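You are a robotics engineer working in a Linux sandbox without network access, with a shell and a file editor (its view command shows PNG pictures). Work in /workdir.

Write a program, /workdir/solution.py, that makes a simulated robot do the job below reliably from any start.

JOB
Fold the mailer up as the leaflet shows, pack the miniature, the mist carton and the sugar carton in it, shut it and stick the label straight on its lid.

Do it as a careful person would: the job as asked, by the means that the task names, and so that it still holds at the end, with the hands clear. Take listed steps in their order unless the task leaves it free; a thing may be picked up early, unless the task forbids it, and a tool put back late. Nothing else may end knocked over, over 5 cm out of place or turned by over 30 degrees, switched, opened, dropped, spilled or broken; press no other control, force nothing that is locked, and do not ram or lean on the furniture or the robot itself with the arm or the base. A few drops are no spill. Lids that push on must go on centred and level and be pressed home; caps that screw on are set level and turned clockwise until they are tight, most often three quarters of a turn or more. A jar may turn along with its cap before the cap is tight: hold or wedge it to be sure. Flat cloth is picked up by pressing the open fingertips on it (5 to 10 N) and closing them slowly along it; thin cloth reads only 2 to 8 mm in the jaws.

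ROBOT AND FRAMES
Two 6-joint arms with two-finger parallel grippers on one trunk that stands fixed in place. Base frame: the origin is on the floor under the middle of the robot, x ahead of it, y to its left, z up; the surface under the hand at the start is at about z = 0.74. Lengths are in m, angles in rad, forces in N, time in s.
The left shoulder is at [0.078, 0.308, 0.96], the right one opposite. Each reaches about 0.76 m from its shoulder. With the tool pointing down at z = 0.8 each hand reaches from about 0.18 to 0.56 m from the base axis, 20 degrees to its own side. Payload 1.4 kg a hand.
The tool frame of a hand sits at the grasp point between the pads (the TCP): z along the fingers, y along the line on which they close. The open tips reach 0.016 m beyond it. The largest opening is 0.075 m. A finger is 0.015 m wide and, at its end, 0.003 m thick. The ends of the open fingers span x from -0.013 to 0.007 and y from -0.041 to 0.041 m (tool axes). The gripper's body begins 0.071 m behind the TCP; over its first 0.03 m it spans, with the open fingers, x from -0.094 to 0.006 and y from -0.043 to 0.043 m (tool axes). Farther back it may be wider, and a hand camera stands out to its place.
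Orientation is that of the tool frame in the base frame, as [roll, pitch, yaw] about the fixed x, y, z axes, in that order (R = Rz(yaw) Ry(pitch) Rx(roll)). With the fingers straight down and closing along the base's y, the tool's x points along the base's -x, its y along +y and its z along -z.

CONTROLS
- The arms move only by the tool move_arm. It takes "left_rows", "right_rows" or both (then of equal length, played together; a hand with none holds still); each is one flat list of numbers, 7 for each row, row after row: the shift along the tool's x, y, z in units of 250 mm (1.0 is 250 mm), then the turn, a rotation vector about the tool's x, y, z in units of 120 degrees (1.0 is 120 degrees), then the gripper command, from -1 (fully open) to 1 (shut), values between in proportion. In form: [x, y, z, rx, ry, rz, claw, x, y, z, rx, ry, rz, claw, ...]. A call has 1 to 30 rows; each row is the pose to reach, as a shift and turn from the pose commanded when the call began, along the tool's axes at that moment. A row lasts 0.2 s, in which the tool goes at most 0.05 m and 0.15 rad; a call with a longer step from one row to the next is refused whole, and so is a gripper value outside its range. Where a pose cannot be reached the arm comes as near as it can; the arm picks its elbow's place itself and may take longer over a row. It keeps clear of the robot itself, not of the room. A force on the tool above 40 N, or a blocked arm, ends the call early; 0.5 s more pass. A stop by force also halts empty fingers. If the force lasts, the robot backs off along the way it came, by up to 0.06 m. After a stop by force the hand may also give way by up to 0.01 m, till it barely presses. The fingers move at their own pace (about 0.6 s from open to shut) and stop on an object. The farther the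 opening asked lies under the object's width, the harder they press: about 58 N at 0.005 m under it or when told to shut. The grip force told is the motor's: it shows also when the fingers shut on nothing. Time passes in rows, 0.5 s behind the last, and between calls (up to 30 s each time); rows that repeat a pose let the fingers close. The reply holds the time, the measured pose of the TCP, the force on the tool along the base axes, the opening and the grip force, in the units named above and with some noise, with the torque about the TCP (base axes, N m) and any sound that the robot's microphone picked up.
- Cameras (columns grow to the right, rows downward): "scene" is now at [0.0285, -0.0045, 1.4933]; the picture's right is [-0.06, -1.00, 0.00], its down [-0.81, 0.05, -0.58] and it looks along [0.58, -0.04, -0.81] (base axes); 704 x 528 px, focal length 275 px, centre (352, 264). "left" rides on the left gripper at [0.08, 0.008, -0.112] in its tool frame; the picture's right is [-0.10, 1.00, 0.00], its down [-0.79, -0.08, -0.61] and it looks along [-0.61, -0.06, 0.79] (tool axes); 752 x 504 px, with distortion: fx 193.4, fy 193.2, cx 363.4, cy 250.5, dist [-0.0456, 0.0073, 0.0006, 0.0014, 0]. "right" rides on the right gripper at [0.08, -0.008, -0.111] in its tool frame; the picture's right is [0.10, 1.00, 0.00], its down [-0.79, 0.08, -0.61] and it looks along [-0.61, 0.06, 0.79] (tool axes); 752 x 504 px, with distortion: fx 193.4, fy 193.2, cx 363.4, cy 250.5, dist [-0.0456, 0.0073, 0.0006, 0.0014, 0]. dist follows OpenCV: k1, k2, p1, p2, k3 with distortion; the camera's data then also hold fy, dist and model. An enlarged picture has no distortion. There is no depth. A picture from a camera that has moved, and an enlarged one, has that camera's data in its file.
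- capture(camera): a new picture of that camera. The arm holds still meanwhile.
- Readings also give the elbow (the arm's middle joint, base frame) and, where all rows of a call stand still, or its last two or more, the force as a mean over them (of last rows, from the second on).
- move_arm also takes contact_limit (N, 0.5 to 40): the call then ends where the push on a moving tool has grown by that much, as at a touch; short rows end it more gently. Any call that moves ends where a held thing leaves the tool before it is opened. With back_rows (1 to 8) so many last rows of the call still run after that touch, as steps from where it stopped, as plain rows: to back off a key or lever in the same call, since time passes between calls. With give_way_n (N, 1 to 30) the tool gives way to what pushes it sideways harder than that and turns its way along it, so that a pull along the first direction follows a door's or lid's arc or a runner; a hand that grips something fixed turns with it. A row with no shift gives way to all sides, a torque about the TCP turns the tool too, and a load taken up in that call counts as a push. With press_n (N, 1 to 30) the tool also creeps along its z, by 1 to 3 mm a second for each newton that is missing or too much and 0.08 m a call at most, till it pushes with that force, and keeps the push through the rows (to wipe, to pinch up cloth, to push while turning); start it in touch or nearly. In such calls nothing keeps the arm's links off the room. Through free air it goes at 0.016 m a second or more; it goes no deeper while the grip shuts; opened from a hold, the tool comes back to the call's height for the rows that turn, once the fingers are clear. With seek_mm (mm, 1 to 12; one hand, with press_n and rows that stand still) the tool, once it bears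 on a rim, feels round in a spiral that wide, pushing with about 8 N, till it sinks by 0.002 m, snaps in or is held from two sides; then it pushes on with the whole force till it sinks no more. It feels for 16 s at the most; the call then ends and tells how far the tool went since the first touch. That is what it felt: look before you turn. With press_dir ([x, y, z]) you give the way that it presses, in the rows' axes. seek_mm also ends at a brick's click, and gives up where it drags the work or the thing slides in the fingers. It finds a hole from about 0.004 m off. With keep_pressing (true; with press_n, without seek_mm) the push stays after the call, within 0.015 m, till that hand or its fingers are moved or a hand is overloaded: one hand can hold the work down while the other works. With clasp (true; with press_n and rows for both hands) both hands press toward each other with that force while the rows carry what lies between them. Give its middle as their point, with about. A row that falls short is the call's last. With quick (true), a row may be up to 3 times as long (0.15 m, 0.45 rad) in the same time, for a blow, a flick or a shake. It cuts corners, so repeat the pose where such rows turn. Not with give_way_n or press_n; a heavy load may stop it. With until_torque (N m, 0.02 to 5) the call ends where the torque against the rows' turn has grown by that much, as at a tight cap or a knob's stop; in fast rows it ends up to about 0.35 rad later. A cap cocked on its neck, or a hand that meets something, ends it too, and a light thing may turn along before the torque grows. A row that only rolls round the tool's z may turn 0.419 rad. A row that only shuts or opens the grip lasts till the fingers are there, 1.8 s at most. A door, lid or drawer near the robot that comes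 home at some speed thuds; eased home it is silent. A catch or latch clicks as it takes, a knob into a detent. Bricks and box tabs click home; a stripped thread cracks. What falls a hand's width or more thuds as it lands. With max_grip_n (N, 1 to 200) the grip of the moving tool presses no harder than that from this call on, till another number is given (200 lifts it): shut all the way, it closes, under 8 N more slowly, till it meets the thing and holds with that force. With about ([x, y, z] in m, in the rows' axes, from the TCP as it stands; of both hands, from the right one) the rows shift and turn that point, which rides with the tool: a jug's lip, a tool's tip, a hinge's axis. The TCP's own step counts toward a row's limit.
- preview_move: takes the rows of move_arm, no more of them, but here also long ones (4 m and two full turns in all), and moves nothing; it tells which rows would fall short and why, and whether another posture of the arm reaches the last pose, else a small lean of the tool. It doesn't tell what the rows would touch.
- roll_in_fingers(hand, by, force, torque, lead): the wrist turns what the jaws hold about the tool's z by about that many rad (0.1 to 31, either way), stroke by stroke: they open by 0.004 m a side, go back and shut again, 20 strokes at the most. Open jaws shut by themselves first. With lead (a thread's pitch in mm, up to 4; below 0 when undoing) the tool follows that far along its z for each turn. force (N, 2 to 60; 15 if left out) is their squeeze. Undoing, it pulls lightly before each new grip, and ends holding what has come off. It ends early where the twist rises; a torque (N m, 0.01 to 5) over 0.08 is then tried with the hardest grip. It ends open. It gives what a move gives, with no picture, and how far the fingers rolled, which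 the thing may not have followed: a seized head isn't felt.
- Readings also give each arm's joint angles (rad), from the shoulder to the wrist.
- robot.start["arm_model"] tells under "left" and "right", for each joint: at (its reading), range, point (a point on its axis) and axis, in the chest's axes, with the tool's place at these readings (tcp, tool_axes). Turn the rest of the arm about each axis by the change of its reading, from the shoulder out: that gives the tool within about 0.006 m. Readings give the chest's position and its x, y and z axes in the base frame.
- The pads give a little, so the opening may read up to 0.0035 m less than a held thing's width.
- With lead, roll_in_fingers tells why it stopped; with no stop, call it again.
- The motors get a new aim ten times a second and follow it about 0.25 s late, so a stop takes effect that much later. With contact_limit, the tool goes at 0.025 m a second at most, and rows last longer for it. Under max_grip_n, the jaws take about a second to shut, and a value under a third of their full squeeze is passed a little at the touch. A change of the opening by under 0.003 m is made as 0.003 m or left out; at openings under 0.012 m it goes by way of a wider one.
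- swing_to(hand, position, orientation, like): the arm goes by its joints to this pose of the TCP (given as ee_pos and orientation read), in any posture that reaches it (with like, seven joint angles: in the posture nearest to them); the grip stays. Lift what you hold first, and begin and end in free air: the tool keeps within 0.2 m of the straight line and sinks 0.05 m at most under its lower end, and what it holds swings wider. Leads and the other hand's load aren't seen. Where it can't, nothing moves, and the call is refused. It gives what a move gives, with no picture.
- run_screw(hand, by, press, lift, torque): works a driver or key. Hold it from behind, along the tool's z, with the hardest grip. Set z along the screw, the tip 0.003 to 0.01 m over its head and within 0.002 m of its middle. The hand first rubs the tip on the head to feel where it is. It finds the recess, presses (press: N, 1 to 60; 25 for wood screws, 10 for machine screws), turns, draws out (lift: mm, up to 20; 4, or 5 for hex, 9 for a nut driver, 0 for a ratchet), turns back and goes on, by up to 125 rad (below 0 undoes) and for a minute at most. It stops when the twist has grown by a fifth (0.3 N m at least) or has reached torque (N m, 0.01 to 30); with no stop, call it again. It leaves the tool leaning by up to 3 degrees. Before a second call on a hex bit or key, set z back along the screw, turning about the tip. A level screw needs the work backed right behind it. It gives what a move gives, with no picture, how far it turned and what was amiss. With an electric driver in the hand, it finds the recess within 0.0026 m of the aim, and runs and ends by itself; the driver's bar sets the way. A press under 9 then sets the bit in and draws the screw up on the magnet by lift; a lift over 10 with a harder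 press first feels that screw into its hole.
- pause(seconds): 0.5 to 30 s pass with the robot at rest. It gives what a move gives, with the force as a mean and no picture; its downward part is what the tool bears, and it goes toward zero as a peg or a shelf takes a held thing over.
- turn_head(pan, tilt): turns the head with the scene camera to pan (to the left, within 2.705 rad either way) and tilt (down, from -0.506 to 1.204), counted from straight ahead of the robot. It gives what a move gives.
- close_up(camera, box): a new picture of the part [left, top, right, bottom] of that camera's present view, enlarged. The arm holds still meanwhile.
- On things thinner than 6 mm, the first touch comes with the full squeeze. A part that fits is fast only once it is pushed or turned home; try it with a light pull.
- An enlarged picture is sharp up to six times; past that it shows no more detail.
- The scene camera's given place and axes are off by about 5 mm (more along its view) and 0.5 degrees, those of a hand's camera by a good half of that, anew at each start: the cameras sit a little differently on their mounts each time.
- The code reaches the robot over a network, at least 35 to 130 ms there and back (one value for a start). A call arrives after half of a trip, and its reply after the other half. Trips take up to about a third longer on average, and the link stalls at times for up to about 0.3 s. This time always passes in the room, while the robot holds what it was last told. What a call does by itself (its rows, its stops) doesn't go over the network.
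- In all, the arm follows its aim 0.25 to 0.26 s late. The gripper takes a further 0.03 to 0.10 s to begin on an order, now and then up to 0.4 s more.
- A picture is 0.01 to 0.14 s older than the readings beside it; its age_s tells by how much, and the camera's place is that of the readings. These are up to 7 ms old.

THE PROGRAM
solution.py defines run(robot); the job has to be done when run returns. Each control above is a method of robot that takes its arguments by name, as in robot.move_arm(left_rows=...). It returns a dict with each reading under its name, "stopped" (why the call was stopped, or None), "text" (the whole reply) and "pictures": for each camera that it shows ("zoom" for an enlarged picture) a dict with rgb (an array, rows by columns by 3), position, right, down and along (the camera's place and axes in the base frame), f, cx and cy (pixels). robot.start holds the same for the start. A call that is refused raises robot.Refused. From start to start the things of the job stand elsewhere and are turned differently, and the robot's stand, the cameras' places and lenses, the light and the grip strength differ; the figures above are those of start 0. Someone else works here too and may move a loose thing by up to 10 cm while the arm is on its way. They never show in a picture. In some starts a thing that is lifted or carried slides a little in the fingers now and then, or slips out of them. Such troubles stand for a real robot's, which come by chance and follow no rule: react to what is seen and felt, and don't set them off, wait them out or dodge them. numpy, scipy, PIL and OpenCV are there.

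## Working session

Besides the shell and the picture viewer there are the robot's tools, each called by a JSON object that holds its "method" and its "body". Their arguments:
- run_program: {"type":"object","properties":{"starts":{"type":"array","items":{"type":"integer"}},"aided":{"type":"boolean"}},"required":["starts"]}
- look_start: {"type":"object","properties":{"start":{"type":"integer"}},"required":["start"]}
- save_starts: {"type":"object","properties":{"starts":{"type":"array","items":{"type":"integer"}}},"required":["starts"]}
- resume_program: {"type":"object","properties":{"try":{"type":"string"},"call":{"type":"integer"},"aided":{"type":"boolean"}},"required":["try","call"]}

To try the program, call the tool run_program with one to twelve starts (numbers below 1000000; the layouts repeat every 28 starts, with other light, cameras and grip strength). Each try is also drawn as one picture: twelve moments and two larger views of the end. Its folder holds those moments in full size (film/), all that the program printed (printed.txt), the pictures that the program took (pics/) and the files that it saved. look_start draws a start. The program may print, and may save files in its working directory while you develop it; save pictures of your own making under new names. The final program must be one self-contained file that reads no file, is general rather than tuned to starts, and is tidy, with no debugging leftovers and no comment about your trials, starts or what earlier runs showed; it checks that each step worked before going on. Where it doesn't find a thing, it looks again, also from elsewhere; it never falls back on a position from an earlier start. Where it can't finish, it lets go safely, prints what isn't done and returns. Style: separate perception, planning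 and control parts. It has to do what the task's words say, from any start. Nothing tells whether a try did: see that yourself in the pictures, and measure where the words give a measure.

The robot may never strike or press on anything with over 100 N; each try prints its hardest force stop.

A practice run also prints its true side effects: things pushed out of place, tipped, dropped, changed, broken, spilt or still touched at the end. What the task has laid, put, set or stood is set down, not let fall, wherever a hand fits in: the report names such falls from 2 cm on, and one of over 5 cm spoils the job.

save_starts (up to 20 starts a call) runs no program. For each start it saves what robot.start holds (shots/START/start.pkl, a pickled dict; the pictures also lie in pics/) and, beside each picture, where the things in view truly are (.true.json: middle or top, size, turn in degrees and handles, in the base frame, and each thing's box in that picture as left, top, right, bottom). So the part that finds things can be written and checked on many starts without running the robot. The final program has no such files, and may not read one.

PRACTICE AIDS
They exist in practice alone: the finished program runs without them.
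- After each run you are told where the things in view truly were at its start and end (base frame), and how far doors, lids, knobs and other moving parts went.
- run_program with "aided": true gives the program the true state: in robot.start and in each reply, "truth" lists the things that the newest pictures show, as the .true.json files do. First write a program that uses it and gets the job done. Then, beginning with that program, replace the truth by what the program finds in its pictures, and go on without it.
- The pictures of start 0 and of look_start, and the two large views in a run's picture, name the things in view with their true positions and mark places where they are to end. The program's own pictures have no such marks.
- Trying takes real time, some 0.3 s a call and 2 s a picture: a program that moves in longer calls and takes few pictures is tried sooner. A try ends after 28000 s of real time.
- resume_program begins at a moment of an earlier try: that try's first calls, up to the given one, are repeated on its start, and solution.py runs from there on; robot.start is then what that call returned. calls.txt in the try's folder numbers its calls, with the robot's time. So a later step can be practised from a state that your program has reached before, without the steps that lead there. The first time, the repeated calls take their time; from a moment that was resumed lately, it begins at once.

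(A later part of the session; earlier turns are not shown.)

```bash
cd /workdir && cat src/60_job.py
```

```text
# ----------------------------------------------------------------------------------------------
# The job
# ----------------------------------------------------------------------------------------------

class Step:
    """A part of the job: its motions, the crease angles (least, usual, most) that it has to leave, and the creases it locks square."""

    def __init__(self, name, motions, folds, locks=()):
        self.name, self.motions, self.folds, self.locks = name, motions, folds, dict.fromkeys(locks, 90)
        self.usual = {**self.locks, **{panel: usual for panel, (_, usual, _) in folds.items()}}

    def do(self, job):
        self.motions(*job.hands)
        job.box = job.box.folded(**self.usual)

    def done(self, job):
        job.observe(self.folds)
        done = job.recognised and all(least <= job.box.angles[panel] <= most for panel, (least, _, most) in self.folds.items())
        if done:
            job.box = job.box.folded(**self.locks)
        return done


class Packing(Step):
    def __init__(self, carton):
        super().__init__('packing the ' + carton, lambda left, right: [lay_in(left, CARTONS[carton], lean, 3) for lean in (0, 38)], {})
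        self.carton = carton

    def do(self, job):
        cargo = take_carton(job, self.carton)
        lay_in(job.hands[0], cargo.size, cargo.lean, 3 + sum(1000 * CARTONS[other][2] for other in job.packed))
        job.laid = self.carton

    def done(self, job):
        """Glare can hide a carton's colour, so one that was laid in also counts if it is nowhere on the table."""
        if lies_in(job.observe(), job.box, self.carton) or (job.laid == self.carton and not job.seek(self.carton)):
            job.packed.append(self.carton)
            job.cartons.pop(self.carton, None)
        job.laid = None
        job.stand_back()
        return self.carton in job.packed


class Shutting(Step):
    def done(self, job):
        expected = job.box
        if lid_is_down(job.observe(**self.usual), job.box):
            return True
        job.box = expected
        job.observe(['lid', 'flap'], lid=0, flap=65, wingL=100, wingR=100)
        return False


class Labelling(Step):
    def do(self, job):
        """A label that was laid but is not on the lid has stuck to a finger, and is laid again."""
        if not job.held and job.laid != 'label':
            take_label(job)
        job.held['right'] = Block(Frame(vec(0, 0, TIP)), mm(66, 4, LABEL_OUT))
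        self.motions(*job.hands)
        job.laid = 'label'

    def done(self, job):
        offset = label_offset(job.observe(), job.box.frame @ Frame(mm(0, 0, 69)))
        job.note(f'label {offset and (offset.p.round(4), offset.yaw)}')
        return offset is not None and abs(offset.yaw) < 10


def by_right(motions):
    return lambda left, right: motions(right, left)


EAR, SQUARE = (72, 92, 112), (75, 90, 105)
STEPS = [
    Step('the left back ear', fold_back_ear, {'back earL': EAR}),
    Step('the front wall', fold_front_wall, {'front': (70, 86, 105), 'front earL': (-30, 18, 140)}),
    Step('the left front ear', fold_front_ear, {'front earL': EAR}),
    Step('the right back ear', by_right(fold_back_ear), {'back earR': EAR}),
    Step('the right front ear', by_right(fold_front_ear), {'front earR': EAR}),
    Step('the back and left walls', fold_first_side, {'outerL': SQUARE, 'lid': (-60, -25, 20)},
         ['front', 'back', 'front earL', 'back earL', 'topL', 'innerL']),
    Step('the right wall', by_right(fold_second_side), {'outerR': SQUARE}, ['front earR', 'back earR', 'topR', 'innerR']),
    *map(Packing, CARTONS),
    Step('the left wing', fold_wing, {'wingL': (85, 100, 125)}),
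    Step('the right wing', by_right(fold_wing), {'wingR': (85, 100, 125)}),
    Step('the tuck flap', by_right(fold_flap), {'flap': (38, 55, 110)}),
    Shutting('shutting the lid', by_right(shut_lid), {}, ['lid', 'flap', 'wingL', 'wingR']),
    Labelling('the label', by_right(lay_label), {})]

# From where a hand's camera looks at the blank: place (ahead, outward, up), lean to the side, lean ahead, roll.
STATIONS = [((0, 80, 160), 0, 0, 0), ((30, 60, 130), 10, 0, -70), ((40, 130, 120), 40, 10, -20), ((-40, 140, 110), 45, 30, 50),
            ((-40, 30, 130), 5, 30, 0), ((-20, -20, 130), 20, 10, 70), ((20, -30, 130), 0, 5, 100), ((-20, 110, 120), -15, -10, 40),
            ((-50, 90, 110), 0, 0, -80)]
# From where it searches the table: ahead, outward (m), lean ahead.
LOOKOUTS = [(0.33, 0.4, 10), (0.42, 0.25, 25), (0.32, 0.17, 0), (0.42, 0.05, 25)]


class Job:
    """What is known of the things on the table, and the way through the steps."""

    def __init__(self, robot):
        self.rig = Rig(robot)
        self.hands = [Hand(self, hand) for hand in HANDS]
        self.box = self.table = self.label = self.tint = self.laid = None
        self.recognised = False
        self.tilt = self.skew = 0.
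        self.cartons, self.held, self.packed = {}, {}, []

    @property
    def models(self):
        return {hand: arm.model for hand, arm in self.rig.arms.items()}

    def obstacles(self, hand, without=None, carrying=True, also=()):
        points = [self.box.points, *also] + [carton.points for name, carton in self.cartons.items() if name != without]
        other = np.vstack(self.rig.arms[HANDS[hand == 'left']].parts)
        cargo = self.held[hand].points if carrying and hand in self.held else np.zeros((0, 3))
        return Obstacles(self.models[hand], self.table, np.vstack(points), other, cargo)

    def look(self, point, size):
        view = self.rig.look(point, size)
        view.balance(self.tint)
        return view

    def evidence(self, size):
        arms = [part for arm in self.rig.arms.values() for part in arm.parts]
        return Evidence(self.look(self.box.frame(mm(0, 50, 40)), size), self.table, arms)

    def observe(self, doubts=(), **expected):
        """Look where the mailer is and how it is folded, farther round if it is not as expected; gives the picture."""
        self.box = self.box.folded(**expected)
        for again in (True, True, False):
            evidence = self.evidence(0.46)
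            seen = see_mailer(evidence, self.box, doubts)
            mismatch = evidence.mismatch(seen)
            if again and mismatch > 0.1:
                self.box = search_mailer(self.evidence(0.8), self.box)
            elif again and np.linalg.norm(seen.frame.p - self.box.frame.p) > 0.025:
                self.box = Mailer(seen.frame, self.box.angles)
            else:
                self.box, self.recognised = seen, mismatch < 0.15
                return evidence.view

    def back_angle(self):
        """How far the back wall is up, told by the lid on it, which is either straight or bent back."""
        evidence, known = self.evidence(0.46), {'front': 90, 'flap': 0, 'lid': -25 if self.box.angles['lid'] < -12 else 0}
        seen = max((fit_mailer(evidence, self.box.folded(back=angle, **known), ['back'], 16) for angle in (0, 40, 90)), key=evidence.score)
        self.note(f"back {seen.angles['back']:.0f}")
        if abs(seen.angles['back'] - self.box.angles['back']) > 8:
            self.box = seen
        return seen.angles['back']

    def lies_flat(self, panel):
        """Whether the picture clearly shows a panel lying that should stand upright."""
        evidence = self.evidence(0.46)
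        return evidence.score(self.box.folded(**{panel: 0})) > evidence.score(self.box.folded(**{panel: 85})) + 1000

    def label_offset(self, expected):
        """How the held label lies in the frame, counted from the mailer's, where it should be."""
        offset = label_offset(self.look(self.box.frame(expected.p), 0.25), self.box.frame @ expected)
        self.note(f'held label {offset and (offset.p.round(4), offset.yaw)}')
        if offset is None and find_label(self.look(self.label.p, 0.22)):
            self.held.clear()
            raise Trouble('the label has stayed on its feeder')
        return offset

    def survey(self):
        """Find the blank, the label, the table and the cartons, and fit the arms to what their cameras see."""
        rig = self.rig
        rig.move(0.2, **{hand: [parked(model)] for hand, model in self.models.items()})
        rig.take(rig.robot.turn_head(pan=0., tilt=1.1))
        blank, score = search_blank(rig.look())
        if score < 0.3:
            raise Trouble('the blank is not in sight')
        view = rig.look(blank(mm(0, 60, 0)), 0.46)
        blank = fit_blank(view, blank)[0]
        rig.eye_error = fit_camera(view, view.frame, blank, (3, 2), spread=(.005, .01))[0] @ view.frame.inverse()
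        self.box = Mailer(blank)
        view = rig.look(vec(0.45, 0, TABLE), 1.05)
        self.tint = table_tint(view)
        view.balance(self.tint)
        self.locate_label()
        self.table = find_table(view, blank, feeder_under(self.label))
        self.observe()
        for hand in self.hands:
            self.calibrate(hand.within(Frame()))
        for name in CARTONS:
            self.locate(name)
            self.stand_back()
        self.tilt, self.skew = max(product((40, 33, 26), (22, 11, 0)), key=lambda way: min(
            0.5, *(ease(self.models['right'], aim, self.label, None) for aim in label_stroke(*way))))

    def calibrate(self, hand):
        arm, s, blank = hand.arm, SIDE[hand.name], self.box.frame
        middle = vec(np.clip(blank.p[0], 0.35, 0.40), s * np.clip(s * blank.p[1], -0.04, 0.10), TABLE)
        sights = []
        for place, side, ahead, roll in STATIONS:
            aim = Aim(Frame(middle + mm(*place) * [1, s, 1], rx(-s * side) @ ry(-ahead) @ rz(-s * roll) @ DOWN), OPEN)
            if self.obstacles(hand.name).clearance(aim) < 0.02:
                continue
            hand.reach(aim)
            view, mount = self.rig.hand_view(hand.name)
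            edges = sight_blank(view, blank, len(sights) < 2)
            if edges:
                sights.append((arm.true_q, mount, edges))
                arm.refit(sights)
        hand.park()
        self.note(f'calibrated {hand.name} {[round(float(np.median(np.abs(e.misfit(arm.model.camera(q, m))))), 1) for q, m, e in sights]}')
        if len(sights) < 4:
            raise Trouble(f'the {hand.name} camera does not see the blank')

    def look_from_hand(self):
        view = self.rig.hand_view('left')[0]
        view.balance(table_tint(view))
        return view

    def search(self, spots):
        """Pictures of these spots (middle, size) from the head; then, against glare, of the table from the left hand."""
        for middle, size in spots:
            yield self.look(middle, size)
        for x, y, ahead in LOOKOUTS:
            aim = Aim(Frame([x, y, TABLE + 0.17], ry(-ahead) @ DOWN), OPEN)
            if self.obstacles('left').clearance(aim) > 0.02:
                self.hands[0].within(Frame()).reach(aim)
                yield self.look_from_hand()

    def seek(self, name):
        """A carton on the table, where it was last seen or else anywhere; or None."""
        def allowed(point):
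            in_box = self.box.stands_open and Block(self.box.frame, mm(186, 110, 68)).distance(point) < 0
            return self.table.inside(point) > 0 and self.table.clearance(point) > 0 and not in_box

        last = [(self.cartons[name].frame.p, 0.26)] if name in self.cartons else []
        for view in self.search(last + [(vec(0.45, y, TABLE), 0.55) for y in (0.28, 0.4, 0., -0.3)]):
            carton = find_carton(view, name, allowed)
            if carton and view.shows(view.project(carton.corners)).all():
                return carton
        return None

    def locate(self, name):
        carton = self.seek(name)
        if carton is None:
            raise Trouble(f'the {name} is not in sight')
        self.cartons[name] = carton
        return carton

    def locate_label(self):
        """Find the label on its feeder."""
        for middle, size in ((vec(0.45, 0, TABLE), 1.05), (vec(0.4, -0.35, TABLE), 0.55), (vec(0.4, 0.35, TABLE), 0.55)):
            label = find_label(self.look(middle, size))
            if label:
                self.label = find_label(self.look(label.p, 0.22)) or label
                return
        raise Trouble('the label is not in sight')

    def locate_from_hand(self, name):
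        return find_carton(self.look_from_hand(), name, lambda point: np.linalg.norm(point - self.cartons[name].frame.p) < 0.15)

    def stand_back(self):
        for hand in self.hands:
            hand.park()

    def let_go(self):
        """Take both hands off the mailer, and put back a carton that is in the jaws."""
        self.rig.brace, cargo = None, self.held.get('left')
        if cargo and self.hands[0].holds(1000 * cargo.size[1]):
            put_down(self, cargo.source.frame)
        self.held.pop('left', None)
        self.rig.move(0.06, **{name: [arm.aim.eased] for name, arm in self.rig.arms.items()})
        for hand in (hand.within(Frame()) for hand in self.hands if hand.name not in self.held):
            obstacles = self.obstacles(hand.name)
            loose = hand.aim.opened(1000 * min(OPEN, max(hand.aim.width, hand.arm.width + 0.014)))
            if obstacles.clearance(loose) < 0.015:
                hand.go(loose, speed=0.06, max_grip_n=200)
                hand.go(*obstacles.raised(loose, unit(UP - loose.frame.R[:, 2]), loose.tips[2] - TABLE + 0.05), speed=0.06)
        self.observe()
        self.stand_back()

    def make_room(self, demands, reluctance):
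        """Bring the mailer to a place that suits the next step, with no carton in the way."""
        for moves in range(10):
            places = plan_places(self.box.frame, demands, reluctance + 0.5 * moves)
            self.note('places ' + ' '.join(f'{p.p[0]*1000:.0f},{p.p[1]*1000:.0f},{p.yaw:.0f}:{d.cost(Frame([p.p],[p.R]))[0]:.1f}' for p, d in zip(places, demands)) if len(demands) == len(STEPS) and moves == 0 else None)
            stays = np.allclose(places[0].p, self.box.frame.p) and np.allclose(places[0].R, self.box.frame.R)
            path = slide_path(self.box, places[0], self.table)
            now = np.vstack([*path(Mailer(Frame(), self.box.angles).points[::2]), places[0](demands[0].footprint)])
            later = np.vstack([now, *(place(step.footprint) for place, step in zip(places, demands))])
            open_mailer = [place(step.shape.points) for place, step in zip(places, demands) if step.fetches]
            for name in sorted(self.cartons, key=lambda name: np.linalg.norm(self.cartons[name].frame.p - shoulder('left'))):
                if self.cartons[name].distance(now).min() < 0.015 and (stays or within_reach(self.obstacles('left', name), self.cartons[name])):
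                    put_aside(self, name, (later, now), open_mailer)
            if stays:
                return
            try:
                (move_by_wall if self.box.stands_open else slide)(self, places[0])
                self.stand_back()
                self.observe()
            except Trouble as trouble:
                print(f'moving the mailer: {trouble}')
                self.let_go()
        raise Trouble('the mailer cannot be brought to its place')

    def work(self):
        shapes = [Mailer(Frame())]
        for step in STEPS:
            shapes.append(shapes[-1].folded(**step.usual))
        demands = [Rehearsal(self, step, shape).demands for step, shape in zip(STEPS, shapes)]
        for k, step in enumerate(STEPS):
            if k < self.first: continue  # DEV
            for attempt in range(ATTEMPTS):
                self.begin(k)  # DEV
                try:
                    self.make_room(demands[k:], 0.3 if attempt else 1.)
                    step.do(self)
                    self.stand_back()
                except Trouble as trouble:
                    print(f'{step.name}: {trouble}')
                    self.let_go()
                if step.done(self):
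                    break
                if not self.recognised:
                    raise Trouble(f'the mailer is out of shape at the step "{step.name}"')
            else:
                raise Trouble(f'the step "{step.name}" does not succeed')


def run(robot):
    job = Job(robot)
    try:
        job.survey()
        job.work()
    except Trouble as trouble:
        print(f'The job is not finished: {trouble}.')
```

{"method": "run_program", "body": {"starts": [280,281,282,283,287,288,290,291,293,295,297,299]}}

```text
start 280: the program ran to its end; ended at 1171 s after 1037 calls; force stops 0; side effects: none; picture: runs/096_start280/film.png
truly, at the start (base frame, m): mailer middle [0.472, -0.188, 0.741], turned -115.0 degrees; miniature middle [0.372, 0.128, 0.75], turned 23.0 degrees; mailer inside top [0.476, -0.19, 0.743], turned -115.0 degrees; mist carton middle [0.47, 0.213, 0.748], turned -78.0 degrees; sugar carton middle [0.559, 0.101, 0.748], turned -76.0 degrees; label middle [0.55, -0.471, 0.815], turned -84.0 degrees; mailer right inner wall middle [0.387, -0.368, 0.741], turned to -0.0 degrees (shut 90.0, open 0.0); mailer right wall top middle [0.402, -0.336, 0.741], turned to -0.0 degrees (shut 90.0, open 0.0); mailer right outer wall middle [0.418, -0.303, 0.741], turned to -0.0 degrees (shut 90.0, open 0.0); mailer right front ear middle [0.354, -0.254, 0.741], turned to -0.0 degrees (shut 90.0, open 0.0); mailer right back ear middle [0.496, -0.321, 0.741], turned to 0.0 degrees (shut 90.0, open 0.0); label feeder middle [0.6, -0.466, 0.777], turned -84.0 degrees; mailer right lid wing middle [0.569, -0.351, 0.741], turned to 0.0 degrees (shut 90.0, open 0.0)
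truly, at the end (base frame, m): sugar carton middle [0.428, -0.022, 0.788], turned -85.0 degrees; label middle [0.434, -0.025, 0.808], turned -85.0 degrees; label feeder middle [0.6, -0.466, 0.777], turned -84.0 degrees
truly, parts that move: mailer right inner wall turns from 90 (shut) to 0 (open) degrees: -0 at the start, -0 to 110.4 on the way, 97.5 at the end; mailer right wall top turns from 90 (shut) to 0 (open) degrees: -0 at the start, -0.1 to 99.3 on the way, 81.8 at the end; mailer right outer wall turns from 90 (shut) to 0 (open) degrees: -0 at the start, -0 to 90.3 on the way, 89.6 at the end; mailer right front ear turns from 90 (shut) to 0 (open) degrees: -0 at the start, -37.3 to 154.6 on the way, 89.4 at the end; mailer right back ear turns from 90 (shut) to 0 (open) degrees: 0 at the start, 0 to 172 on the way, 89.4 at the end; mailer right lid wing turns from 90 (shut) to 0 (open) degrees: 0 at the start, 0 to 172 on the way, 102.6 at the end; mailer left front ear turns from 90 (shut) to 0 (open) degrees: -0 at the start, -37.4 to 152 on the way, 89.4 at the end; mailer left wall top turns from 90 (shut) to 0 (open) degrees: -0 at the start, -0.2 to 98.9 on the way, 94.7 at the end

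start 281: the program ran to its end; ended at 1144 s after 947 calls; force stops 0; side effects: none; picture: runs/096_start281/film.png
truly, at the start (base frame, m): mailer middle [0.46, 0.029, 0.741], turned -130.0 degrees; miniature middle [0.349, 0.379, 0.75], turned 31.0 degrees; mailer inside top [0.463, 0.027, 0.743], turned -130.0 degrees; mist carton middle [0.401, 0.246, 0.748], turned -131.0 degrees; sugar carton middle [0.541, 0.383, 0.748], turned 162.0 degrees; label middle [0.324, -0.42, 0.815], turned -65.0 degrees; label feeder middle [0.369, -0.399, 0.777], turned -65.0 degrees; mailer front wall middle [0.398, 0.08, 0.741], turned to -0.0 degrees (shut 90.0, open 0.0); mailer right front ear middle [0.329, -0.006, 0.741], turned to -0.0 degrees (shut 90.0, open 0.0); mailer left front ear middle [0.469, 0.164, 0.741], turned to -0.0 degrees (shut 90.0, open 0.0); mailer right inner wall middle [0.332, -0.125, 0.741], turned to -0.0 degrees (shut 90.0, open 0.0); mailer right outer wall middle [0.379, -0.069, 0.741], turned to -0.0 degrees (shut 90.0, open 0.0); mailer left outer wall middle [0.541, 0.127, 0.741], turned to -0.0 degrees (shut 90.0, open 0.0); mailer right wall top middle [0.355, -0.097, 0.741], turned to -0.0 degrees (shut 90.0, open 0.0); mailer left wall top middle [0.564, 0.155, 0.741], turned to -0.0 degrees (shut 90.0, open 0.0); mailer right lid wing middle [0.513, -0.153, 0.741], turned to 0.0 degrees (shut 90.0, open 0.0)
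truly, at the end (base frame, m): mailer middle [0.415, -0.021, 0.741], turned -83.0 degrees; sugar carton middle [0.413, -0.015, 0.788], turned 96.0 degrees; label middle [0.417, -0.02, 0.808], turned -84.0 degrees; label feeder middle [0.369, -0.399, 0.777], turned -65.0 degrees
truly, parts that move: mailer front wall turns from 90 (shut) to 0 (open) degrees: -0 at the start, -0 to 151.4 on the way, 89.2 at the end; mailer right front ear turns from 90 (shut) to 0 (open) degrees: -0 at the start, -45.6 to 157.8 on the way, 89.4 at the end; mailer left front ear turns from 90 (shut) to 0 (open) degrees: -0 at the start, -45.6 to 158.1 on the way, 89.4 at the end; mailer right inner wall turns from 90 (shut) to 0 (open) degrees: -0 at the start, -0 to 110.1 on the way, 96 at the end; mailer right outer wall turns from 90 (shut) to 0 (open) degrees: -0 at the start, -0 to 90.3 on the way, 89.6 at the end; mailer left outer wall turns from 90 (shut) to 0 (open) degrees: -0 at the start, -5.7 to 90.4 on the way, 89.6 at the end; mailer right wall top turns from 90 (shut) to 0 (open) degrees: -0 at the start, -0.1 to 99.2 on the way, 83.3 at the end; mailer left wall top turns from 90 (shut) to 0 (open) degrees: -0 at the start, -0.1 to 98.2 on the way, 94.8 at the end

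start 282: the program ran to its end; ended at 1175 s after 1029 calls; force stops 0; side effects: none; picture: runs/096_start282/film.png
truly, at the start (base frame, m): mailer middle [0.399, -0.023, 0.741], turned -119.0 degrees; miniature middle [0.423, 0.415, 0.75], turned -161.0 degrees; mailer inside top [0.402, -0.025, 0.743], turned -119.0 degrees; mist carton middle [0.423, 0.266, 0.748], turned -130.0 degrees; sugar carton middle [0.566, 0.301, 0.748], turned -48.0 degrees; label middle [0.473, -0.344, 0.815], turned -83.0 degrees; mailer right front ear middle [0.276, -0.081, 0.741], turned to -0.0 degrees (shut 90.0, open 0.0); mailer right outer wall middle [0.336, -0.134, 0.741], turned to -0.0 degrees (shut 90.0, open 0.0); mailer right wall top middle [0.318, -0.166, 0.741], turned to -0.0 degrees (shut 90.0, open 0.0); mailer front wall middle [0.329, 0.016, 0.741], turned to 0.0 degrees (shut 90.0, open 0.0); mailer right inner wall middle [0.3, -0.197, 0.741], turned to -0.0 degrees (shut 90.0, open 0.0); mailer right back ear middle [0.413, -0.158, 0.741], turned to 0.0 degrees (shut 90.0, open 0.0); mailer back wall middle [0.469, -0.063, 0.741], turned to -0.0 degrees (shut 90.0, open 0.0); mailer right lid wing middle [0.483, -0.193, 0.741], turned to 0.0 degrees (shut 90.0, open 0.0); mailer left front ear middle [0.385, 0.111, 0.741], turned to -0.0 degrees (shut 90.0, open 0.0); mailer lid middle [0.537, -0.101, 0.741], turned to -0.0 degrees (shut 90.0, open 0.0)
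truly, at the end (base frame, m): mailer middle [0.417, -0.02, 0.741], turned -81.0 degrees; mailer inside top [0.421, -0.019, 0.743], turned -81.0 degrees; sugar carton middle [0.415, -0.011, 0.788], turned -81.0 degrees; label middle [0.416, -0.022, 0.808], turned -81.0 degrees; label feeder middle [0.523, -0.339, 0.777], turned -83.0 degrees
truly, parts that move: mailer right front ear turns from 90 (shut) to 0 (open) degrees: -0 at the start, -32.7 to 156.4 on the way, 89.4 at the end; mailer right outer wall turns from 90 (shut) to 0 (open) degrees: -0 at the start, -0 to 90 on the way, 89.6 at the end; mailer right wall top turns from 90 (shut) to 0 (open) degrees: -0 at the start, -0.1 to 98.5 on the way, 81.9 at the end; mailer front wall turns from 90 (shut) to 0 (open) degrees: 0 at the start, 0 to 148.2 on the way, 89.2 at the end; mailer right inner wall turns from 90 (shut) to 0 (open) degrees: -0 at the start, -0 to 110.1 on the way, 97.4 at the end; mailer right back ear turns from 90 (shut) to 0 (open) degrees: 0 at the start, 0 to 162.4 on the way, 89.4 at the end; mailer back wall turns from 90 (shut) to 0 (open) degrees: -0 at the start, -0 to 91.2 on the way, 91.1 at the end; mailer right lid wing turns from 90 (shut) to 0 (open) degrees: 0 at the start, 0 to 172 on the way, 100 at the end
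packing the sugar carton: the carton has slipped out of the fingers

start 283: the program ran to its end; ended at 1135 s after 946 calls; force stops 0; side effects: none; picture: runs/096_start283/film.png
truly, at the start (base frame, m): mailer middle [0.383, -0.1, 0.741], turned -86.0 degrees; miniature middle [0.369, 0.195, 0.75], turned 48.0 degrees; mailer inside top [0.387, -0.1, 0.743], turned -86.0 degrees; mist carton middle [0.461, 0.336, 0.748], turned 161.0 degrees; sugar carton middle [0.491, 0.13, 0.748], turned -75.0 degrees; label middle [0.389, -0.462, 0.815], turned -103.0 degrees; mailer front wall middle [0.303, -0.106, 0.741], turned to 0.0 degrees (shut 90.0, open 0.0); mailer right front ear middle [0.313, -0.216, 0.741], turned to -0.0 degrees (shut 90.0, open 0.0); mailer right outer wall middle [0.393, -0.227, 0.741], turned to -0.0 degrees (shut 90.0, open 0.0); mailer left front ear middle [0.296, 0.004, 0.741], turned to -0.0 degrees (shut 90.0, open 0.0); mailer right wall top middle [0.395, -0.263, 0.741], turned to -0.0 degrees (shut 90.0, open 0.0); mailer back wall middle [0.463, -0.094, 0.741], turned to -0.0 degrees (shut 90.0, open 0.0); mailer left outer wall middle [0.373, 0.027, 0.741], turned to -0.0 degrees (shut 90.0, open 0.0); mailer right back ear middle [0.47, -0.204, 0.741], turned to 0.0 degrees (shut 90.0, open 0.0); mailer right inner wall middle [0.398, -0.299, 0.741], turned to -0.0 degrees (shut 90.0, open 0.0); mailer left wall top middle [0.37, 0.063, 0.741], turned to -0.0 degrees (shut 90.0, open 0.0)
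truly, at the end (base frame, m): mailer middle [0.41, -0.033, 0.741], turned -82.0 degrees; sugar carton middle [0.404, -0.03, 0.788], turned -84.0 degrees; label middle [0.412, -0.036, 0.808], turned -83.0 degrees; label feeder middle [0.438, -0.474, 0.777], turned -103.0 degrees
truly, parts that move: mailer front wall turns from 90 (shut) to 0 (open) degrees: 0 at the start, 0 to 147 on the way, 89.2 at the end; mailer right front ear turns from 90 (shut) to 0 (open) degrees: -0 at the start, -27.9 to 155.9 on the way, 89.4 at the end; mailer right outer wall turns from 90 (shut) to 0 (open) degrees: -0 at the start, -0 to 90 on the way, 89.6 at the end; mailer left front ear turns from 90 (shut) to 0 (open) degrees: -0 at the start, -27.9 to 153.8 on the way, 89.4 at the end; mailer right wall top turns from 90 (shut) to 0 (open) degrees: -0 at the start, -0.1 to 98.3 on the way, 81.6 at the end; mailer back wall turns from 90 (shut) to 0 (open) degrees: -0 at the start, -0 to 91.2 on the way, 91.1 at the end; mailer left outer wall turns from 90 (shut) to 0 (open) degrees: -0 at the start, -6.7 to 90.4 on the way, 89.6 at the end; mailer right back ear turns from 90 (shut) to 0 (open) degrees: 0 at the start, 0 to 161.8 on the way, 89.4 at the end

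start 287: the program ran to its end; ended at 1124 s after 972 calls; force stops 0; side effects: none; picture: runs/096_start287/film.png
truly, at the start (base frame, m): mailer middle [0.372, -0.094, 0.742], turned -81.0 degrees; miniature middle [0.467, 0.265, 0.75], turned 126.0 degrees; mailer inside top [0.376, -0.094, 0.743], turned -81.0 degrees; mist carton middle [0.535, 0.118, 0.748], turned -36.0 degrees; sugar carton middle [0.367, 0.403, 0.748], turned -176.0 degrees; label middle [0.418, -0.403, 0.815], turned -61.0 degrees; mailer front wall middle [0.294, -0.106, 0.742], turned to -0.0 degrees (shut 90.0, open 0.0); mailer right front ear middle [0.312, -0.215, 0.742], turned to -0.0 degrees (shut 90.0, open 0.0); mailer left front ear middle [0.278, 0.003, 0.742], turned to 0.0 degrees (shut 90.0, open 0.0); mailer right outer wall middle [0.392, -0.22, 0.742], turned to 0.1 degrees (shut 90.0, open 0.0); mailer back wall middle [0.452, -0.082, 0.741], turned to 0.0 degrees (shut 90.0, open 0.0); mailer left outer wall middle [0.353, 0.031, 0.742], turned to 0.0 degrees (shut 90.0, open 0.0); mailer right wall top middle [0.397, -0.256, 0.742], turned to -0.0 degrees (shut 90.0, open 0.0); mailer right back ear middle [0.467, -0.192, 0.741], turned to 0.0 degrees (shut 90.0, open 0.0); mailer left back ear middle [0.433, 0.026, 0.742], turned to 0.0 degrees (shut 90.0, open 0.0); mailer left wall top middle [0.348, 0.068, 0.742], turned to -0.0 degrees (shut 90.0, open 0.0)
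truly, at the end (base frame, m): mailer middle [0.408, 0.006, 0.741], turned -74.0 degrees; sugar carton middle [0.406, 0.007, 0.788], turned 104.0 degrees; label middle [0.41, 0.006, 0.808], turned -74.0 degrees; label feeder middle [0.462, -0.379, 0.777], turned -61.0 degrees
truly, parts that move: mailer front wall turns from 90 (shut) to 0 (open) degrees: -0 at the start, -0 to 148.7 on the way, 89.2 at the end; mailer right front ear turns from 90 (shut) to 0 (open) degrees: -0 at the start, -34.8 to 156.6 on the way, 89.4 at the end; mailer left front ear turns from 90 (shut) to 0 (open) degrees: 0 at the start, -34.7 to 151.3 on the way, 89.4 at the end; mailer right outer wall turns from 90 (shut) to 0 (open) degrees: 0.1 at the start, -0 to 90.3 on the way, 89.6 at the end; mailer back wall turns from 90 (shut) to 0 (open) degrees: 0 at the start, 0 to 91.1 on the way, 91.1 at the end; mailer left outer wall turns from 90 (shut) to 0 (open) degrees: 0 at the start, -7.2 to 90.4 on the way, 89.6 at the end; mailer right wall top turns from 90 (shut) to 0 (open) degrees: -0 at the start, -0.1 to 99.2 on the way, 82 at the end; mailer right back ear turns from 90 (shut) to 0 (open) degrees: 0 at the start, 0 to 165.1 on the way, 89.4 at the end
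the left back ear: the carton has slipped out of the fingers

start 288: the program ran to its end; ended at 237 s after 176 calls; force stops 0; side effects: none; picture: runs/096_start288/film.png
truly, at the start (base frame, m): mailer middle [0.329, -0.158, 0.741], turned -113.0 degrees; miniature middle [0.333, 0.326, 0.75], turned -147.0 degrees; mailer inside top [0.333, -0.16, 0.743], turned -113.0 degrees; mist carton middle [0.526, -0.019, 0.748], turned 43.0 degrees; sugar carton middle [0.511, 0.215, 0.748], turned -66.0 degrees; label middle [0.478, -0.415, 0.815], turned -77.0 degrees; mailer back wall middle [0.403, -0.189, 0.741], turned to -0.0 degrees (shut 90.0, open 0.0); mailer right back ear middle [0.358, -0.29, 0.741], turned to 0.0 degrees (shut 90.0, open 0.0); mailer right outer wall middle [0.28, -0.275, 0.741], turned to -0.0 degrees (shut 90.0, open 0.0); mailer right lid wing middle [0.433, -0.317, 0.741], turned to 0.0 degrees (shut 90.0, open 0.0); mailer lid middle [0.475, -0.22, 0.741], turned to -0.0 degrees (shut 90.0, open 0.0); mailer right wall top middle [0.265, -0.309, 0.741], turned to -0.0 degrees (shut 90.0, open 0.0); mailer right front ear middle [0.214, -0.229, 0.741], turned to -0.0 degrees (shut 90.0, open 0.0); mailer front wall middle [0.256, -0.127, 0.741], turned to 0.0 degrees (shut 90.0, open 0.0); mailer right inner wall middle [0.251, -0.342, 0.741], turned to -0.0 degrees (shut 90.0, open 0.0); mailer left back ear middle [0.445, -0.087, 0.741], turned to 0.0 degrees (shut 90.0, open 0.0)
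truly, at the end (base frame, m): mailer middle [0.376, -0.062, 0.742], turned -91.0 degrees; miniature middle [0.333, 0.326, 0.75], turned -147.0 degrees; mailer inside top [0.38, -0.062, 0.743], turned -91.0 degrees; mist carton middle [0.629, 0.032, 0.748], turned -4.0 degrees; sugar carton middle [0.511, 0.215, 0.748], turned -66.0 degrees; label middle [0.478, -0.415, 0.815], turned -77.0 degrees; label feeder middle [0.527, -0.404, 0.777], turned -77.0 degrees; mailer right inner wall middle [0.371, -0.262, 0.741], turned to 0.0 degrees (shut 90.0, open 0.0); mailer right wall top middle [0.372, -0.226, 0.742], turned to -0.1 degrees (shut 90.0, open 0.0); mailer right front ear middle [0.295, -0.171, 0.742], turned to 0.0 degrees (shut 90.0, open 0.0); mailer right outer wall middle [0.373, -0.189, 0.742], turned to 0.0 degrees (shut 90.0, open 0.0)
truly, parts that move: mailer back wall turns from 90 (shut) to 0 (open) degrees: -0 at the start, -0 to -0 on the way, -0 at the end; mailer right back ear turns from 90 (shut) to 0 (open) degrees: 0 at the start, 0 to 0 on the way, 0 at the end; mailer right outer wall turns from 90 (shut) to 0 (open) degrees: -0 at the start, -0 to -0 on the way, 0 at the end; mailer right lid wing turns from 90 (shut) to 0 (open) degrees: 0 at the start, 0 to 0 on the way, 0 at the end; mailer lid turns from 90 (shut) to 0 (open) degrees: -0 at the start, -0 to -0 on the way, 0 at the end; mailer right wall top turns from 90 (shut) to 0 (open) degrees: -0 at the start, -0.1 to -0 on the way, -0.1 at the end; mailer right front ear turns from 90 (shut) to 0 (open) degrees: -0 at the start, -0 to -0 on the way, 0 at the end; mailer front wall turns from 90 (shut) to 0 (open) degrees: 0 at the start, 0 to 0 on the way, 0 at the end
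the left back ear: the mist carton lies out of reach
the left back ear: the left hand cannot reach [ 0.493 -0.028  0.77 ]
the left back ear: the mist carton lies out of reach
the left back ear: the mist carton lies out of reach
The job is not finished: the step "the left back ear" does not succeed.

start 290: the program ran to its end; ended at 1163 s after 939 calls; force stops 0; side effects: none; picture: runs/096_start290/film.png
truly, at the start (base frame, m): mailer middle [0.439, -0.134, 0.741], turned -78.0 degrees; miniature middle [0.385, 0.201, 0.75], turned 15.0 degrees; mailer inside top [0.443, -0.133, 0.743], turned -78.0 degrees; mist carton middle [0.488, 0.098, 0.748], turned -52.0 degrees; sugar carton middle [0.575, 0.228, 0.748], turned 60.0 degrees; label middle [0.611, -0.446, 0.815], turned -118.0 degrees; mailer front wall middle [0.361, -0.151, 0.741], turned to 0.0 degrees (shut 90.0, open 0.0); mailer right front ear middle [0.385, -0.258, 0.741], turned to -0.0 degrees (shut 90.0, open 0.0); mailer right outer wall middle [0.465, -0.258, 0.741], turned to -0.0 degrees (shut 90.0, open 0.0); mailer left front ear middle [0.34, -0.042, 0.741], turned to -0.0 degrees (shut 90.0, open 0.0); mailer right wall top middle [0.473, -0.294, 0.741], turned to -0.0 degrees (shut 90.0, open 0.0); mailer right inner wall middle [0.48, -0.33, 0.741], turned to -0.0 degrees (shut 90.0, open 0.0); mailer back wall middle [0.518, -0.118, 0.741], turned to -0.0 degrees (shut 90.0, open 0.0); mailer right back ear middle [0.539, -0.226, 0.741], turned to 0.0 degrees (shut 90.0, open 0.0); mailer left outer wall middle [0.413, -0.01, 0.741], turned to -0.0 degrees (shut 90.0, open 0.0); mailer left wall top middle [0.406, 0.026, 0.741], turned to -0.0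 degrees (shut 90.0, open 0.0)
truly, at the end (base frame, m): sugar carton middle [0.422, -0.016, 0.788], turned 95.0 degrees; label middle [0.429, -0.019, 0.808], turned -84.0 degrees
truly, parts that move: mailer front wall turns from 90 (shut) to 0 (open) degrees: 0 at the start, 0 to 143.4 on the way, 89.2 at the end; mailer right front ear turns from 90 (shut) to 0 (open) degrees: -0 at the start, -19.2 to 153.7 on the way, 89.4 at the end; mailer right outer wall turns from 90 (shut) to 0 (open) degrees: -0 at the start, -0 to 90.3 on the way, 89.6 at the end; mailer left front ear turns from 90 (shut) to 0 (open) degrees: -0 at the start, -19.9 to 149.2 on the way, 89.4 at the end; mailer right wall top turns from 90 (shut) to 0 (open) degrees: -0 at the start, -0.1 to 99.2 on the way, 82.6 at the end; mailer right inner wall turns from 90 (shut) to 0 (open) degrees: -0 at the start, -0 to 109.8 on the way, 96.7 at the end; mailer back wall turns from 90 (shut) to 0 (open) degrees: -0 at the start, -0 to 91.2 on the way, 91.1 at the end; mailer right back ear turns from 90 (shut) to 0 (open) degrees: 0 at the start, 0 to 167.6 on the way, 89.4 at the end

start 291: the program ran to its end; ended at 132 s after 123 calls; force stops 0; side effects: none; picture: runs/096_start291/film.png
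truly, at the start (base frame, m): mailer middle [0.357, -0.059, 0.741], turned 57.0 degrees; miniature middle [0.247, 0.242, 0.75], turned 112.0 degrees; mailer inside top [0.354, -0.057, 0.743], turned 57.0 degrees; mist carton middle [0.348, 0.162, 0.748], turned -57.0 degrees; sugar carton middle [0.371, 0.279, 0.748], turned -129.0 degrees; label middle [0.27, -0.424, 0.815], turned -57.0 degrees; mailer right lid wing middle [0.283, 0.116, 0.741], turned to 0.0 degrees (shut 90.0, open 0.0); mailer right back ear middle [0.352, 0.076, 0.741], turned to 0.0 degrees (shut 90.0, open 0.0); mailer right inner wall middle [0.466, 0.108, 0.741], turned to -0.0 degrees (shut 90.0, open 0.0); mailer right wall top middle [0.447, 0.078, 0.741], turned to -0.0 degrees (shut 90.0, open 0.0); mailer right outer wall middle [0.426, 0.047, 0.741], turned to -0.0 degrees (shut 90.0, open 0.0); mailer left back ear middle [0.231, -0.109, 0.741], turned to 0.0 degrees (shut 90.0, open 0.0); mailer back wall middle [0.29, -0.015, 0.741], turned to -0.0 degrees (shut 90.0, open 0.0); mailer left lid wing middle [0.167, -0.063, 0.741], turned to 0.0 degrees (shut 90.0, open 0.0); mailer left outer wall middle [0.288, -0.166, 0.741], turned to -0.0 degrees (shut 90.0, open 0.0); mailer lid middle [0.224, 0.027, 0.741], turned to -0.0 degrees (shut 90.0, open 0.0)
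truly, at the end (base frame, m): mailer middle [0.357, -0.059, 0.742], turned 57.0 degrees; miniature middle [0.247, 0.242, 0.75], turned 112.0 degrees; mailer inside top [0.354, -0.057, 0.743], turned 57.0 degrees; mist carton middle [0.287, 0.376, 0.748], turned -61.0 degrees; sugar carton middle [0.371, 0.279, 0.748], turned -129.0 degrees; label middle [0.27, -0.424, 0.815], turned -57.0 degrees; mailer right wall top middle [0.447, 0.078, 0.742], turned to -0.1 degrees (shut 90.0, open 0.0); mailer right inner wall middle [0.466, 0.108, 0.741], turned to 0.1 degrees (shut 90.0, open 0.0); mailer right lid wing middle [0.283, 0.116, 0.742], turned to -0.0 degrees (shut 90.0, open 0.0); mailer right outer wall middle [0.426, 0.047, 0.742], turned to 0.0 degrees (shut 90.0, open 0.0); mailer lid middle [0.224, 0.027, 0.742], turned to 0.0 degrees (shut 90.0, open 0.0); mailer right back ear middle [0.352, 0.076, 0.742], turned to 0.0 degrees (shut 90.0, open 0.0); mailer right front ear middle [0.483, -0.009, 0.742], turned to 0.0 degrees (shut 90.0, open 0.0); mailer tuck flap middle [0.162, 0.068, 0.742], turned to 0.0 degrees (shut 90.0, open 0.0); mailer back wall middle [0.29, -0.015, 0.741], turned to -0.0 degrees (shut 90.0, open 0.0); mailer left lid wing middle [0.167, -0.063, 0.742], turned to -0.0 degrees (shut 90.0, open 0.0)
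truly, parts that move: mailer right lid wing turns from 90 (shut) to 0 (open) degrees: 0 at the start, 0 to 0 on the way, -0 at the end; mailer right back ear turns from 90 (shut) to 0 (open) degrees: 0 at the start, 0 to 0 on the way, 0 at the end; mailer right inner wall turns from 90 (shut) to 0 (open) degrees: -0 at the start, -0 to 0.1 on the way, 0.1 at the end; mailer right wall top turns from 90 (shut) to 0 (open) degrees: -0 at the start, -0.1 to -0 on the way, -0.1 at the end; mailer right outer wall turns from 90 (shut) to 0 (open) degrees: -0 at the start, -0 to -0 on the way, 0 at the end; mailer left back ear turns from 90 (shut) to 0 (open) degrees: 0 at the start, 0 to 0 on the way, 0 at the end; mailer back wall turns from 90 (shut) to 0 (open) degrees: -0 at the start, -0 to -0 on the way, -0 at the end; mailer left lid wing turns from 90 (shut) to 0 (open) degrees: 0 at the start, 0 to 0 on the way, -0 at the end
moving the mailer: left hand would fall short: row 2 (row 2: the arm would meet the robot's body; short by 0.006 m and 0.017 rad; no clear posture reaches the last pose from here; it does with the tool turned by [-0.209, 0.14, 0.0] rad about the base axes)
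the left back ear: the left hand finds no free way
The job is not finished: the left hand finds no free way.

start 293: the program ran to its end; ended at 1306 s after 1059 calls; force stops 1, the hardest at 40 N; side effects: none; picture: runs/096_start293/film.png
truly, at the start (base frame, m): mailer middle [0.528, -0.081, 0.741], turned 136.0 degrees; miniature middle [0.613, 0.236, 0.75], turned -25.0 degrees; mailer inside top [0.525, -0.084, 0.743], turned 136.0 degrees; mist carton middle [0.6, 0.396, 0.748], turned 134.0 degrees; sugar carton middle [0.415, 0.289, 0.748], turned -25.0 degrees; label middle [0.441, -0.363, 0.815], turned -94.0 degrees; mailer right lid wing middle [0.341, -0.119, 0.741], turned to 0.0 degrees (shut 90.0, open 0.0); mailer right back ear middle [0.394, -0.06, 0.741], turned to 0.0 degrees (shut 90.0, open 0.0); mailer lid middle [0.417, -0.194, 0.741], turned to -0.0 degrees (shut 90.0, open 0.0); mailer tuck flap middle [0.364, -0.247, 0.741], turned to -0.0 degrees (shut 90.0, open 0.0); mailer back wall middle [0.471, -0.138, 0.741], turned to -0.0 degrees (shut 90.0, open 0.0); mailer right outer wall middle [0.437, 0.008, 0.741], turned to -0.0 degrees (shut 90.0, open 0.0); mailer right wall top middle [0.411, 0.034, 0.741], turned to -0.0 degrees (shut 90.0, open 0.0); mailer right inner wall middle [0.385, 0.059, 0.741], turned to -0.0 degrees (shut 90.0, open 0.0); mailer left lid wing middle [0.493, -0.268, 0.741], turned to 0.0 degrees (shut 90.0, open 0.0); mailer left back ear middle [0.551, -0.214, 0.741], turned to 0.0 degrees (shut 90.0, open 0.0)
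truly, at the end (base frame, m): mailer middle [0.395, 0.003, 0.741], turned -83.0 degrees; mailer inside top [0.399, 0.003, 0.743], turned -83.0 degrees; sugar carton middle [0.393, 0.001, 0.788], turned -84.0 degrees; label middle [0.407, 0.002, 0.809], turned -83.0 degrees; label feeder middle [0.491, -0.367, 0.777], turned -94.0 degrees
truly, parts that move: mailer right lid wing turns from 90 (shut) to 0 (open) degrees: 0 at the start, -0.4 to 172 on the way, 100.3 at the end; mailer right back ear turns from 90 (shut) to 0 (open) degrees: 0 at the start, 0 to 172 on the way, 89.4 at the end; mailer lid turns from 90 (shut) to 0 (open) degrees: -0 at the start, -36.3 to 91.5 on the way, 91.5 at the end; mailer tuck flap turns from 90 (shut) to 0 (open) degrees: -0 at the start, -3.3 to 114.8 on the way, 88.1 at the end; mailer back wall turns from 90 (shut) to 0 (open) degrees: -0 at the start, -0 to 91.2 on the way, 91.1 at the end; mailer right outer wall turns from 90 (shut) to 0 (open) degrees: -0 at the start, -0.1 to 90.1 on the way, 89.6 at the end; mailer right wall top turns from 90 (shut) to 0 (open) degrees: -0 at the start, -0 to 98.7 on the way, 82.4 at the end; mailer right inner wall turns from 90 (shut) to 0 (open) degrees: -0 at the start, -0 to 110 on the way, 96.9 at the end
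the front wall: a move was stopped (stopped in row 2 (right hand): the force on the tool passed its limit at 40 N (the readings are from after the stop); the commanded pose is now the measured one)

start 295: the program ran to its end; ended at 1142 s after 1005 calls; force stops 0; side effects: none; picture: runs/096_start295/film.png
truly, at the start (base frame, m): mailer middle [0.467, -0.038, 0.741], turned -80.0 degrees; miniature middle [0.458, 0.294, 0.75], turned -175.0 degrees; mailer inside top [0.471, -0.037, 0.743], turned -80.0 degrees; mist carton middle [0.582, 0.298, 0.748], turned 65.0 degrees; sugar carton middle [0.638, 0.41, 0.748], turned -8.0 degrees; label middle [0.384, -0.379, 0.815], turned -93.0 degrees; mailer right front ear middle [0.409, -0.16, 0.741], turned to -0.0 degrees (shut 90.0, open 0.0); mailer front wall middle [0.388, -0.052, 0.741], turned to 0.0 degrees (shut 90.0, open 0.0); mailer right outer wall middle [0.489, -0.163, 0.741], turned to -0.0 degrees (shut 90.0, open 0.0); mailer left front ear middle [0.37, 0.057, 0.741], turned to -0.0 degrees (shut 90.0, open 0.0); mailer right wall top middle [0.495, -0.199, 0.741], turned to -0.0 degrees (shut 90.0, open 0.0); mailer right inner wall middle [0.502, -0.235, 0.741], turned to -0.0 degrees (shut 90.0, open 0.0); mailer left outer wall middle [0.444, 0.087, 0.741], turned to -0.0 degrees (shut 90.0, open 0.0); mailer right back ear middle [0.563, -0.133, 0.741], turned to 0.0 degrees (shut 90.0, open 0.0); mailer back wall middle [0.546, -0.024, 0.741], turned to -0.0 degrees (shut 90.0, open 0.0); label feeder middle [0.434, -0.382, 0.777], turned -93.0 degrees
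truly, at the end (base frame, m): sugar carton middle [0.407, -0.005, 0.788], turned -90.0 degrees; label middle [0.409, -0.01, 0.808], turned -91.0 degrees; label feeder middle [0.434, -0.381, 0.777], turned -93.0 degrees
truly, parts that move: mailer right front ear turns from 90 (shut) to 0 (open) degrees: -0 at the start, -33.2 to 153 on the way, 89.4 at the end; mailer front wall turns from 90 (shut) to 0 (open) degrees: 0 at the start, 0 to 148.3 on the way, 89.2 at the end; mailer right outer wall turns from 90 (shut) to 0 (open) degrees: -0 at the start, -0 to 90.3 on the way, 89.6 at the end; mailer left front ear turns from 90 (shut) to 0 (open) degrees: -0 at the start, -33.3 to 154.7 on the way, 89.4 at the end; mailer right wall top turns from 90 (shut) to 0 (open) degrees: -0 at the start, -0.1 to 99.1 on the way, 81.6 at the end; mailer right inner wall turns from 90 (shut) to 0 (open) degrees: -0 at the start, -0 to 110.1 on the way, 97.7 at the end; mailer left outer wall turns from 90 (shut) to 0 (open) degrees: -0 at the start, -5.8 to 90.2 on the way, 89.6 at the end; mailer right back ear turns from 90 (shut) to 0 (open) degrees: 0 at the start, 0 to 165.9 on the way, 89.4 at the end
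packing the miniature: the carton has slipped out of the fingers

start 297: the program ran to its end; ended at 827 s after 720 calls; force stops 0; side effects: none; picture: runs/096_start297/film.png
truly, at the start (base frame, m): mailer middle [0.29, -0.065, 0.741], turned -95.0 degrees; miniature middle [0.416, 0.206, 0.75], turned -114.0 degrees; mailer inside top [0.294, -0.065, 0.743], turned -95.0 degrees; mist carton middle [0.286, 0.259, 0.748], turned -9.0 degrees; sugar carton middle [0.22, 0.12, 0.748], turned 94.0 degrees; label middle [0.299, -0.44, 0.815], turned -81.0 degrees; mailer left wall top middle [0.304, 0.099, 0.741], turned to -0.0 degrees (shut 90.0, open 0.0); mailer left inner wall middle [0.307, 0.134, 0.741], turned to -0.0 degrees (shut 90.0, open 0.0); mailer left outer wall middle [0.301, 0.062, 0.741], turned to -0.0 degrees (shut 90.0, open 0.0); mailer right outer wall middle [0.279, -0.191, 0.741], turned to -0.0 degrees (shut 90.0, open 0.0); mailer right back ear middle [0.359, -0.181, 0.741], turned to 0.0 degrees (shut 90.0, open 0.0); mailer left back ear middle [0.378, 0.038, 0.741], turned to 0.0 degrees (shut 90.0, open 0.0); mailer back wall middle [0.37, -0.072, 0.741], turned to -0.0 degrees (shut 90.0, open 0.0); mailer right wall top middle [0.276, -0.228, 0.741], turned to -0.0 degrees (shut 90.0, open 0.0); mailer left front ear middle [0.222, 0.052, 0.741], turned to -0.0 degrees (shut 90.0, open 0.0); mailer right front ear middle [0.203, -0.168, 0.741], turned to -0.0 degrees (shut 90.0, open 0.0)
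truly, at the end (base frame, m): mailer middle [0.386, 0.012, 0.741], turned -70.0 degrees; miniature middle [0.384, 0.016, 0.753], turned -70.0 degrees; mailer inside top [0.39, 0.014, 0.743], turned -70.0 degrees; mist carton middle [0.385, 0.012, 0.771], turned -69.0 degrees; sugar carton middle [0.22, 0.12, 0.748], turned 94.0 degrees; label middle [0.299, -0.44, 0.815], turned -81.0 degrees; label feeder middle [0.348, -0.432, 0.777], turned -81.0 degrees
truly, parts that move: mailer left wall top turns from 90 (shut) to 0 (open) degrees: -0 at the start, -0.2 to 98.1 on the way, 82.4 at the end; mailer left inner wall turns from 90 (shut) to 0 (open) degrees: -0 at the start, -0 to 110.3 on the way, 96.9 at the end; mailer left outer wall turns from 90 (shut) to 0 (open) degrees: -0 at the start, -5.4 to 90.2 on the way, 89.6 at the end; mailer right outer wall turns from 90 (shut) to 0 (open) degrees: -0 at the start, -0 to 90 on the way, 89.6 at the end; mailer right back ear turns from 90 (shut) to 0 (open) degrees: 0 at the start, 0 to 162.9 on the way, 89.4 at the end; mailer left back ear turns from 90 (shut) to 0 (open) degrees: 0 at the start, 0 to 167.6 on the way, 89.4 at the end; mailer back wall turns from 90 (shut) to 0 (open) degrees: -0 at the start, -0 to 89.4 on the way, 89.1 at the end; mailer right wall top turns from 90 (shut) to 0 (open) degrees: -0 at the start, -0.1 to 98.1 on the way, 82.2 at the end
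packing the sugar carton: the sugar carton lies out of reach
packing the sugar carton: the sugar carton lies out of reach
packing the sugar carton: the sugar carton lies out of reach
packing the sugar carton: the sugar carton lies out of reach
The job is not finished: the step "packing the sugar carton" does not succeed.

start 299: the program ran to its end; ended at 1224 s after 1019 calls; force stops 0; side effects: none; picture: runs/096_start299/film.png
truly, at the start (base frame, m): mailer middle [0.452, -0.044, 0.741], turned -133.0 degrees; miniature middle [0.367, 0.164, 0.75], turned 99.0 degrees; mailer inside top [0.455, -0.047, 0.743], turned -133.0 degrees; mist carton middle [0.422, 0.283, 0.748], turned -138.0 degrees; sugar carton middle [0.488, 0.193, 0.748], turned -178.0 degrees; label middle [0.437, -0.493, 0.815], turned -76.0 degrees; mailer right wall top middle [0.34, -0.165, 0.741], turned to -0.0 degrees (shut 90.0, open 0.0); mailer right inner wall middle [0.316, -0.191, 0.741], turned to -0.0 degrees (shut 90.0, open 0.0); mailer right outer wall middle [0.365, -0.138, 0.741], turned to -0.0 degrees (shut 90.0, open 0.0); mailer right front ear middle [0.319, -0.072, 0.741], turned to -0.0 degrees (shut 90.0, open 0.0); mailer right back ear middle [0.434, -0.179, 0.741], turned to 0.0 degrees (shut 90.0, open 0.0); mailer front wall middle [0.393, 0.01, 0.741], turned to -0.0 degrees (shut 90.0, open 0.0); mailer right lid wing middle [0.495, -0.229, 0.741], turned to 0.0 degrees (shut 90.0, open 0.0); mailer back wall middle [0.51, -0.099, 0.741], turned to -0.0 degrees (shut 90.0, open 0.0); mailer lid middle [0.568, -0.152, 0.741], turned to -0.0 degrees (shut 90.0, open 0.0); mailer left front ear middle [0.469, 0.09, 0.741],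 turned to -0.0 degrees (shut 90.0, open 0.0)
truly, at the end (base frame, m): sugar carton middle [0.427, -0.021, 0.788], turned -87.0 degrees; label middle [0.426, -0.027, 0.808], turned -86.0 degrees; label feeder middle [0.485, -0.481, 0.777], turned -76.0 degrees
truly, parts that move: mailer right wall top turns from 90 (shut) to 0 (open) degrees: -0 at the start, -0.1 to 99.3 on the way, 81.9 at the end; mailer right inner wall turns from 90 (shut) to 0 (open) degrees: -0 at the start, -0 to 110.2 on the way, 97.5 at the end; mailer right outer wall turns from 90 (shut) to 0 (open) degrees: -0 at the start, -0 to 90.3 on the way, 89.6 at the end; mailer right front ear turns from 90 (shut) to 0 (open) degrees: -0 at the start, -32 to 152.2 on the way, 89.4 at the end; mailer right back ear turns from 90 (shut) to 0 (open) degrees: 0 at the start, 0 to 162.6 on the way, 89.4 at the end; mailer front wall turns from 90 (shut) to 0 (open) degrees: -0 at the start, -0 to 148.1 on the way, 89.2 at the end; mailer right lid wing turns from 90 (shut) to 0 (open) degrees: 0 at the start, 0 to 172 on the way, 102.3 at the end; mailer back wall turns from 90 (shut) to 0 (open) degrees: -0 at the start, -0.2 to 91.2 on the way, 91.1 at the end
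```

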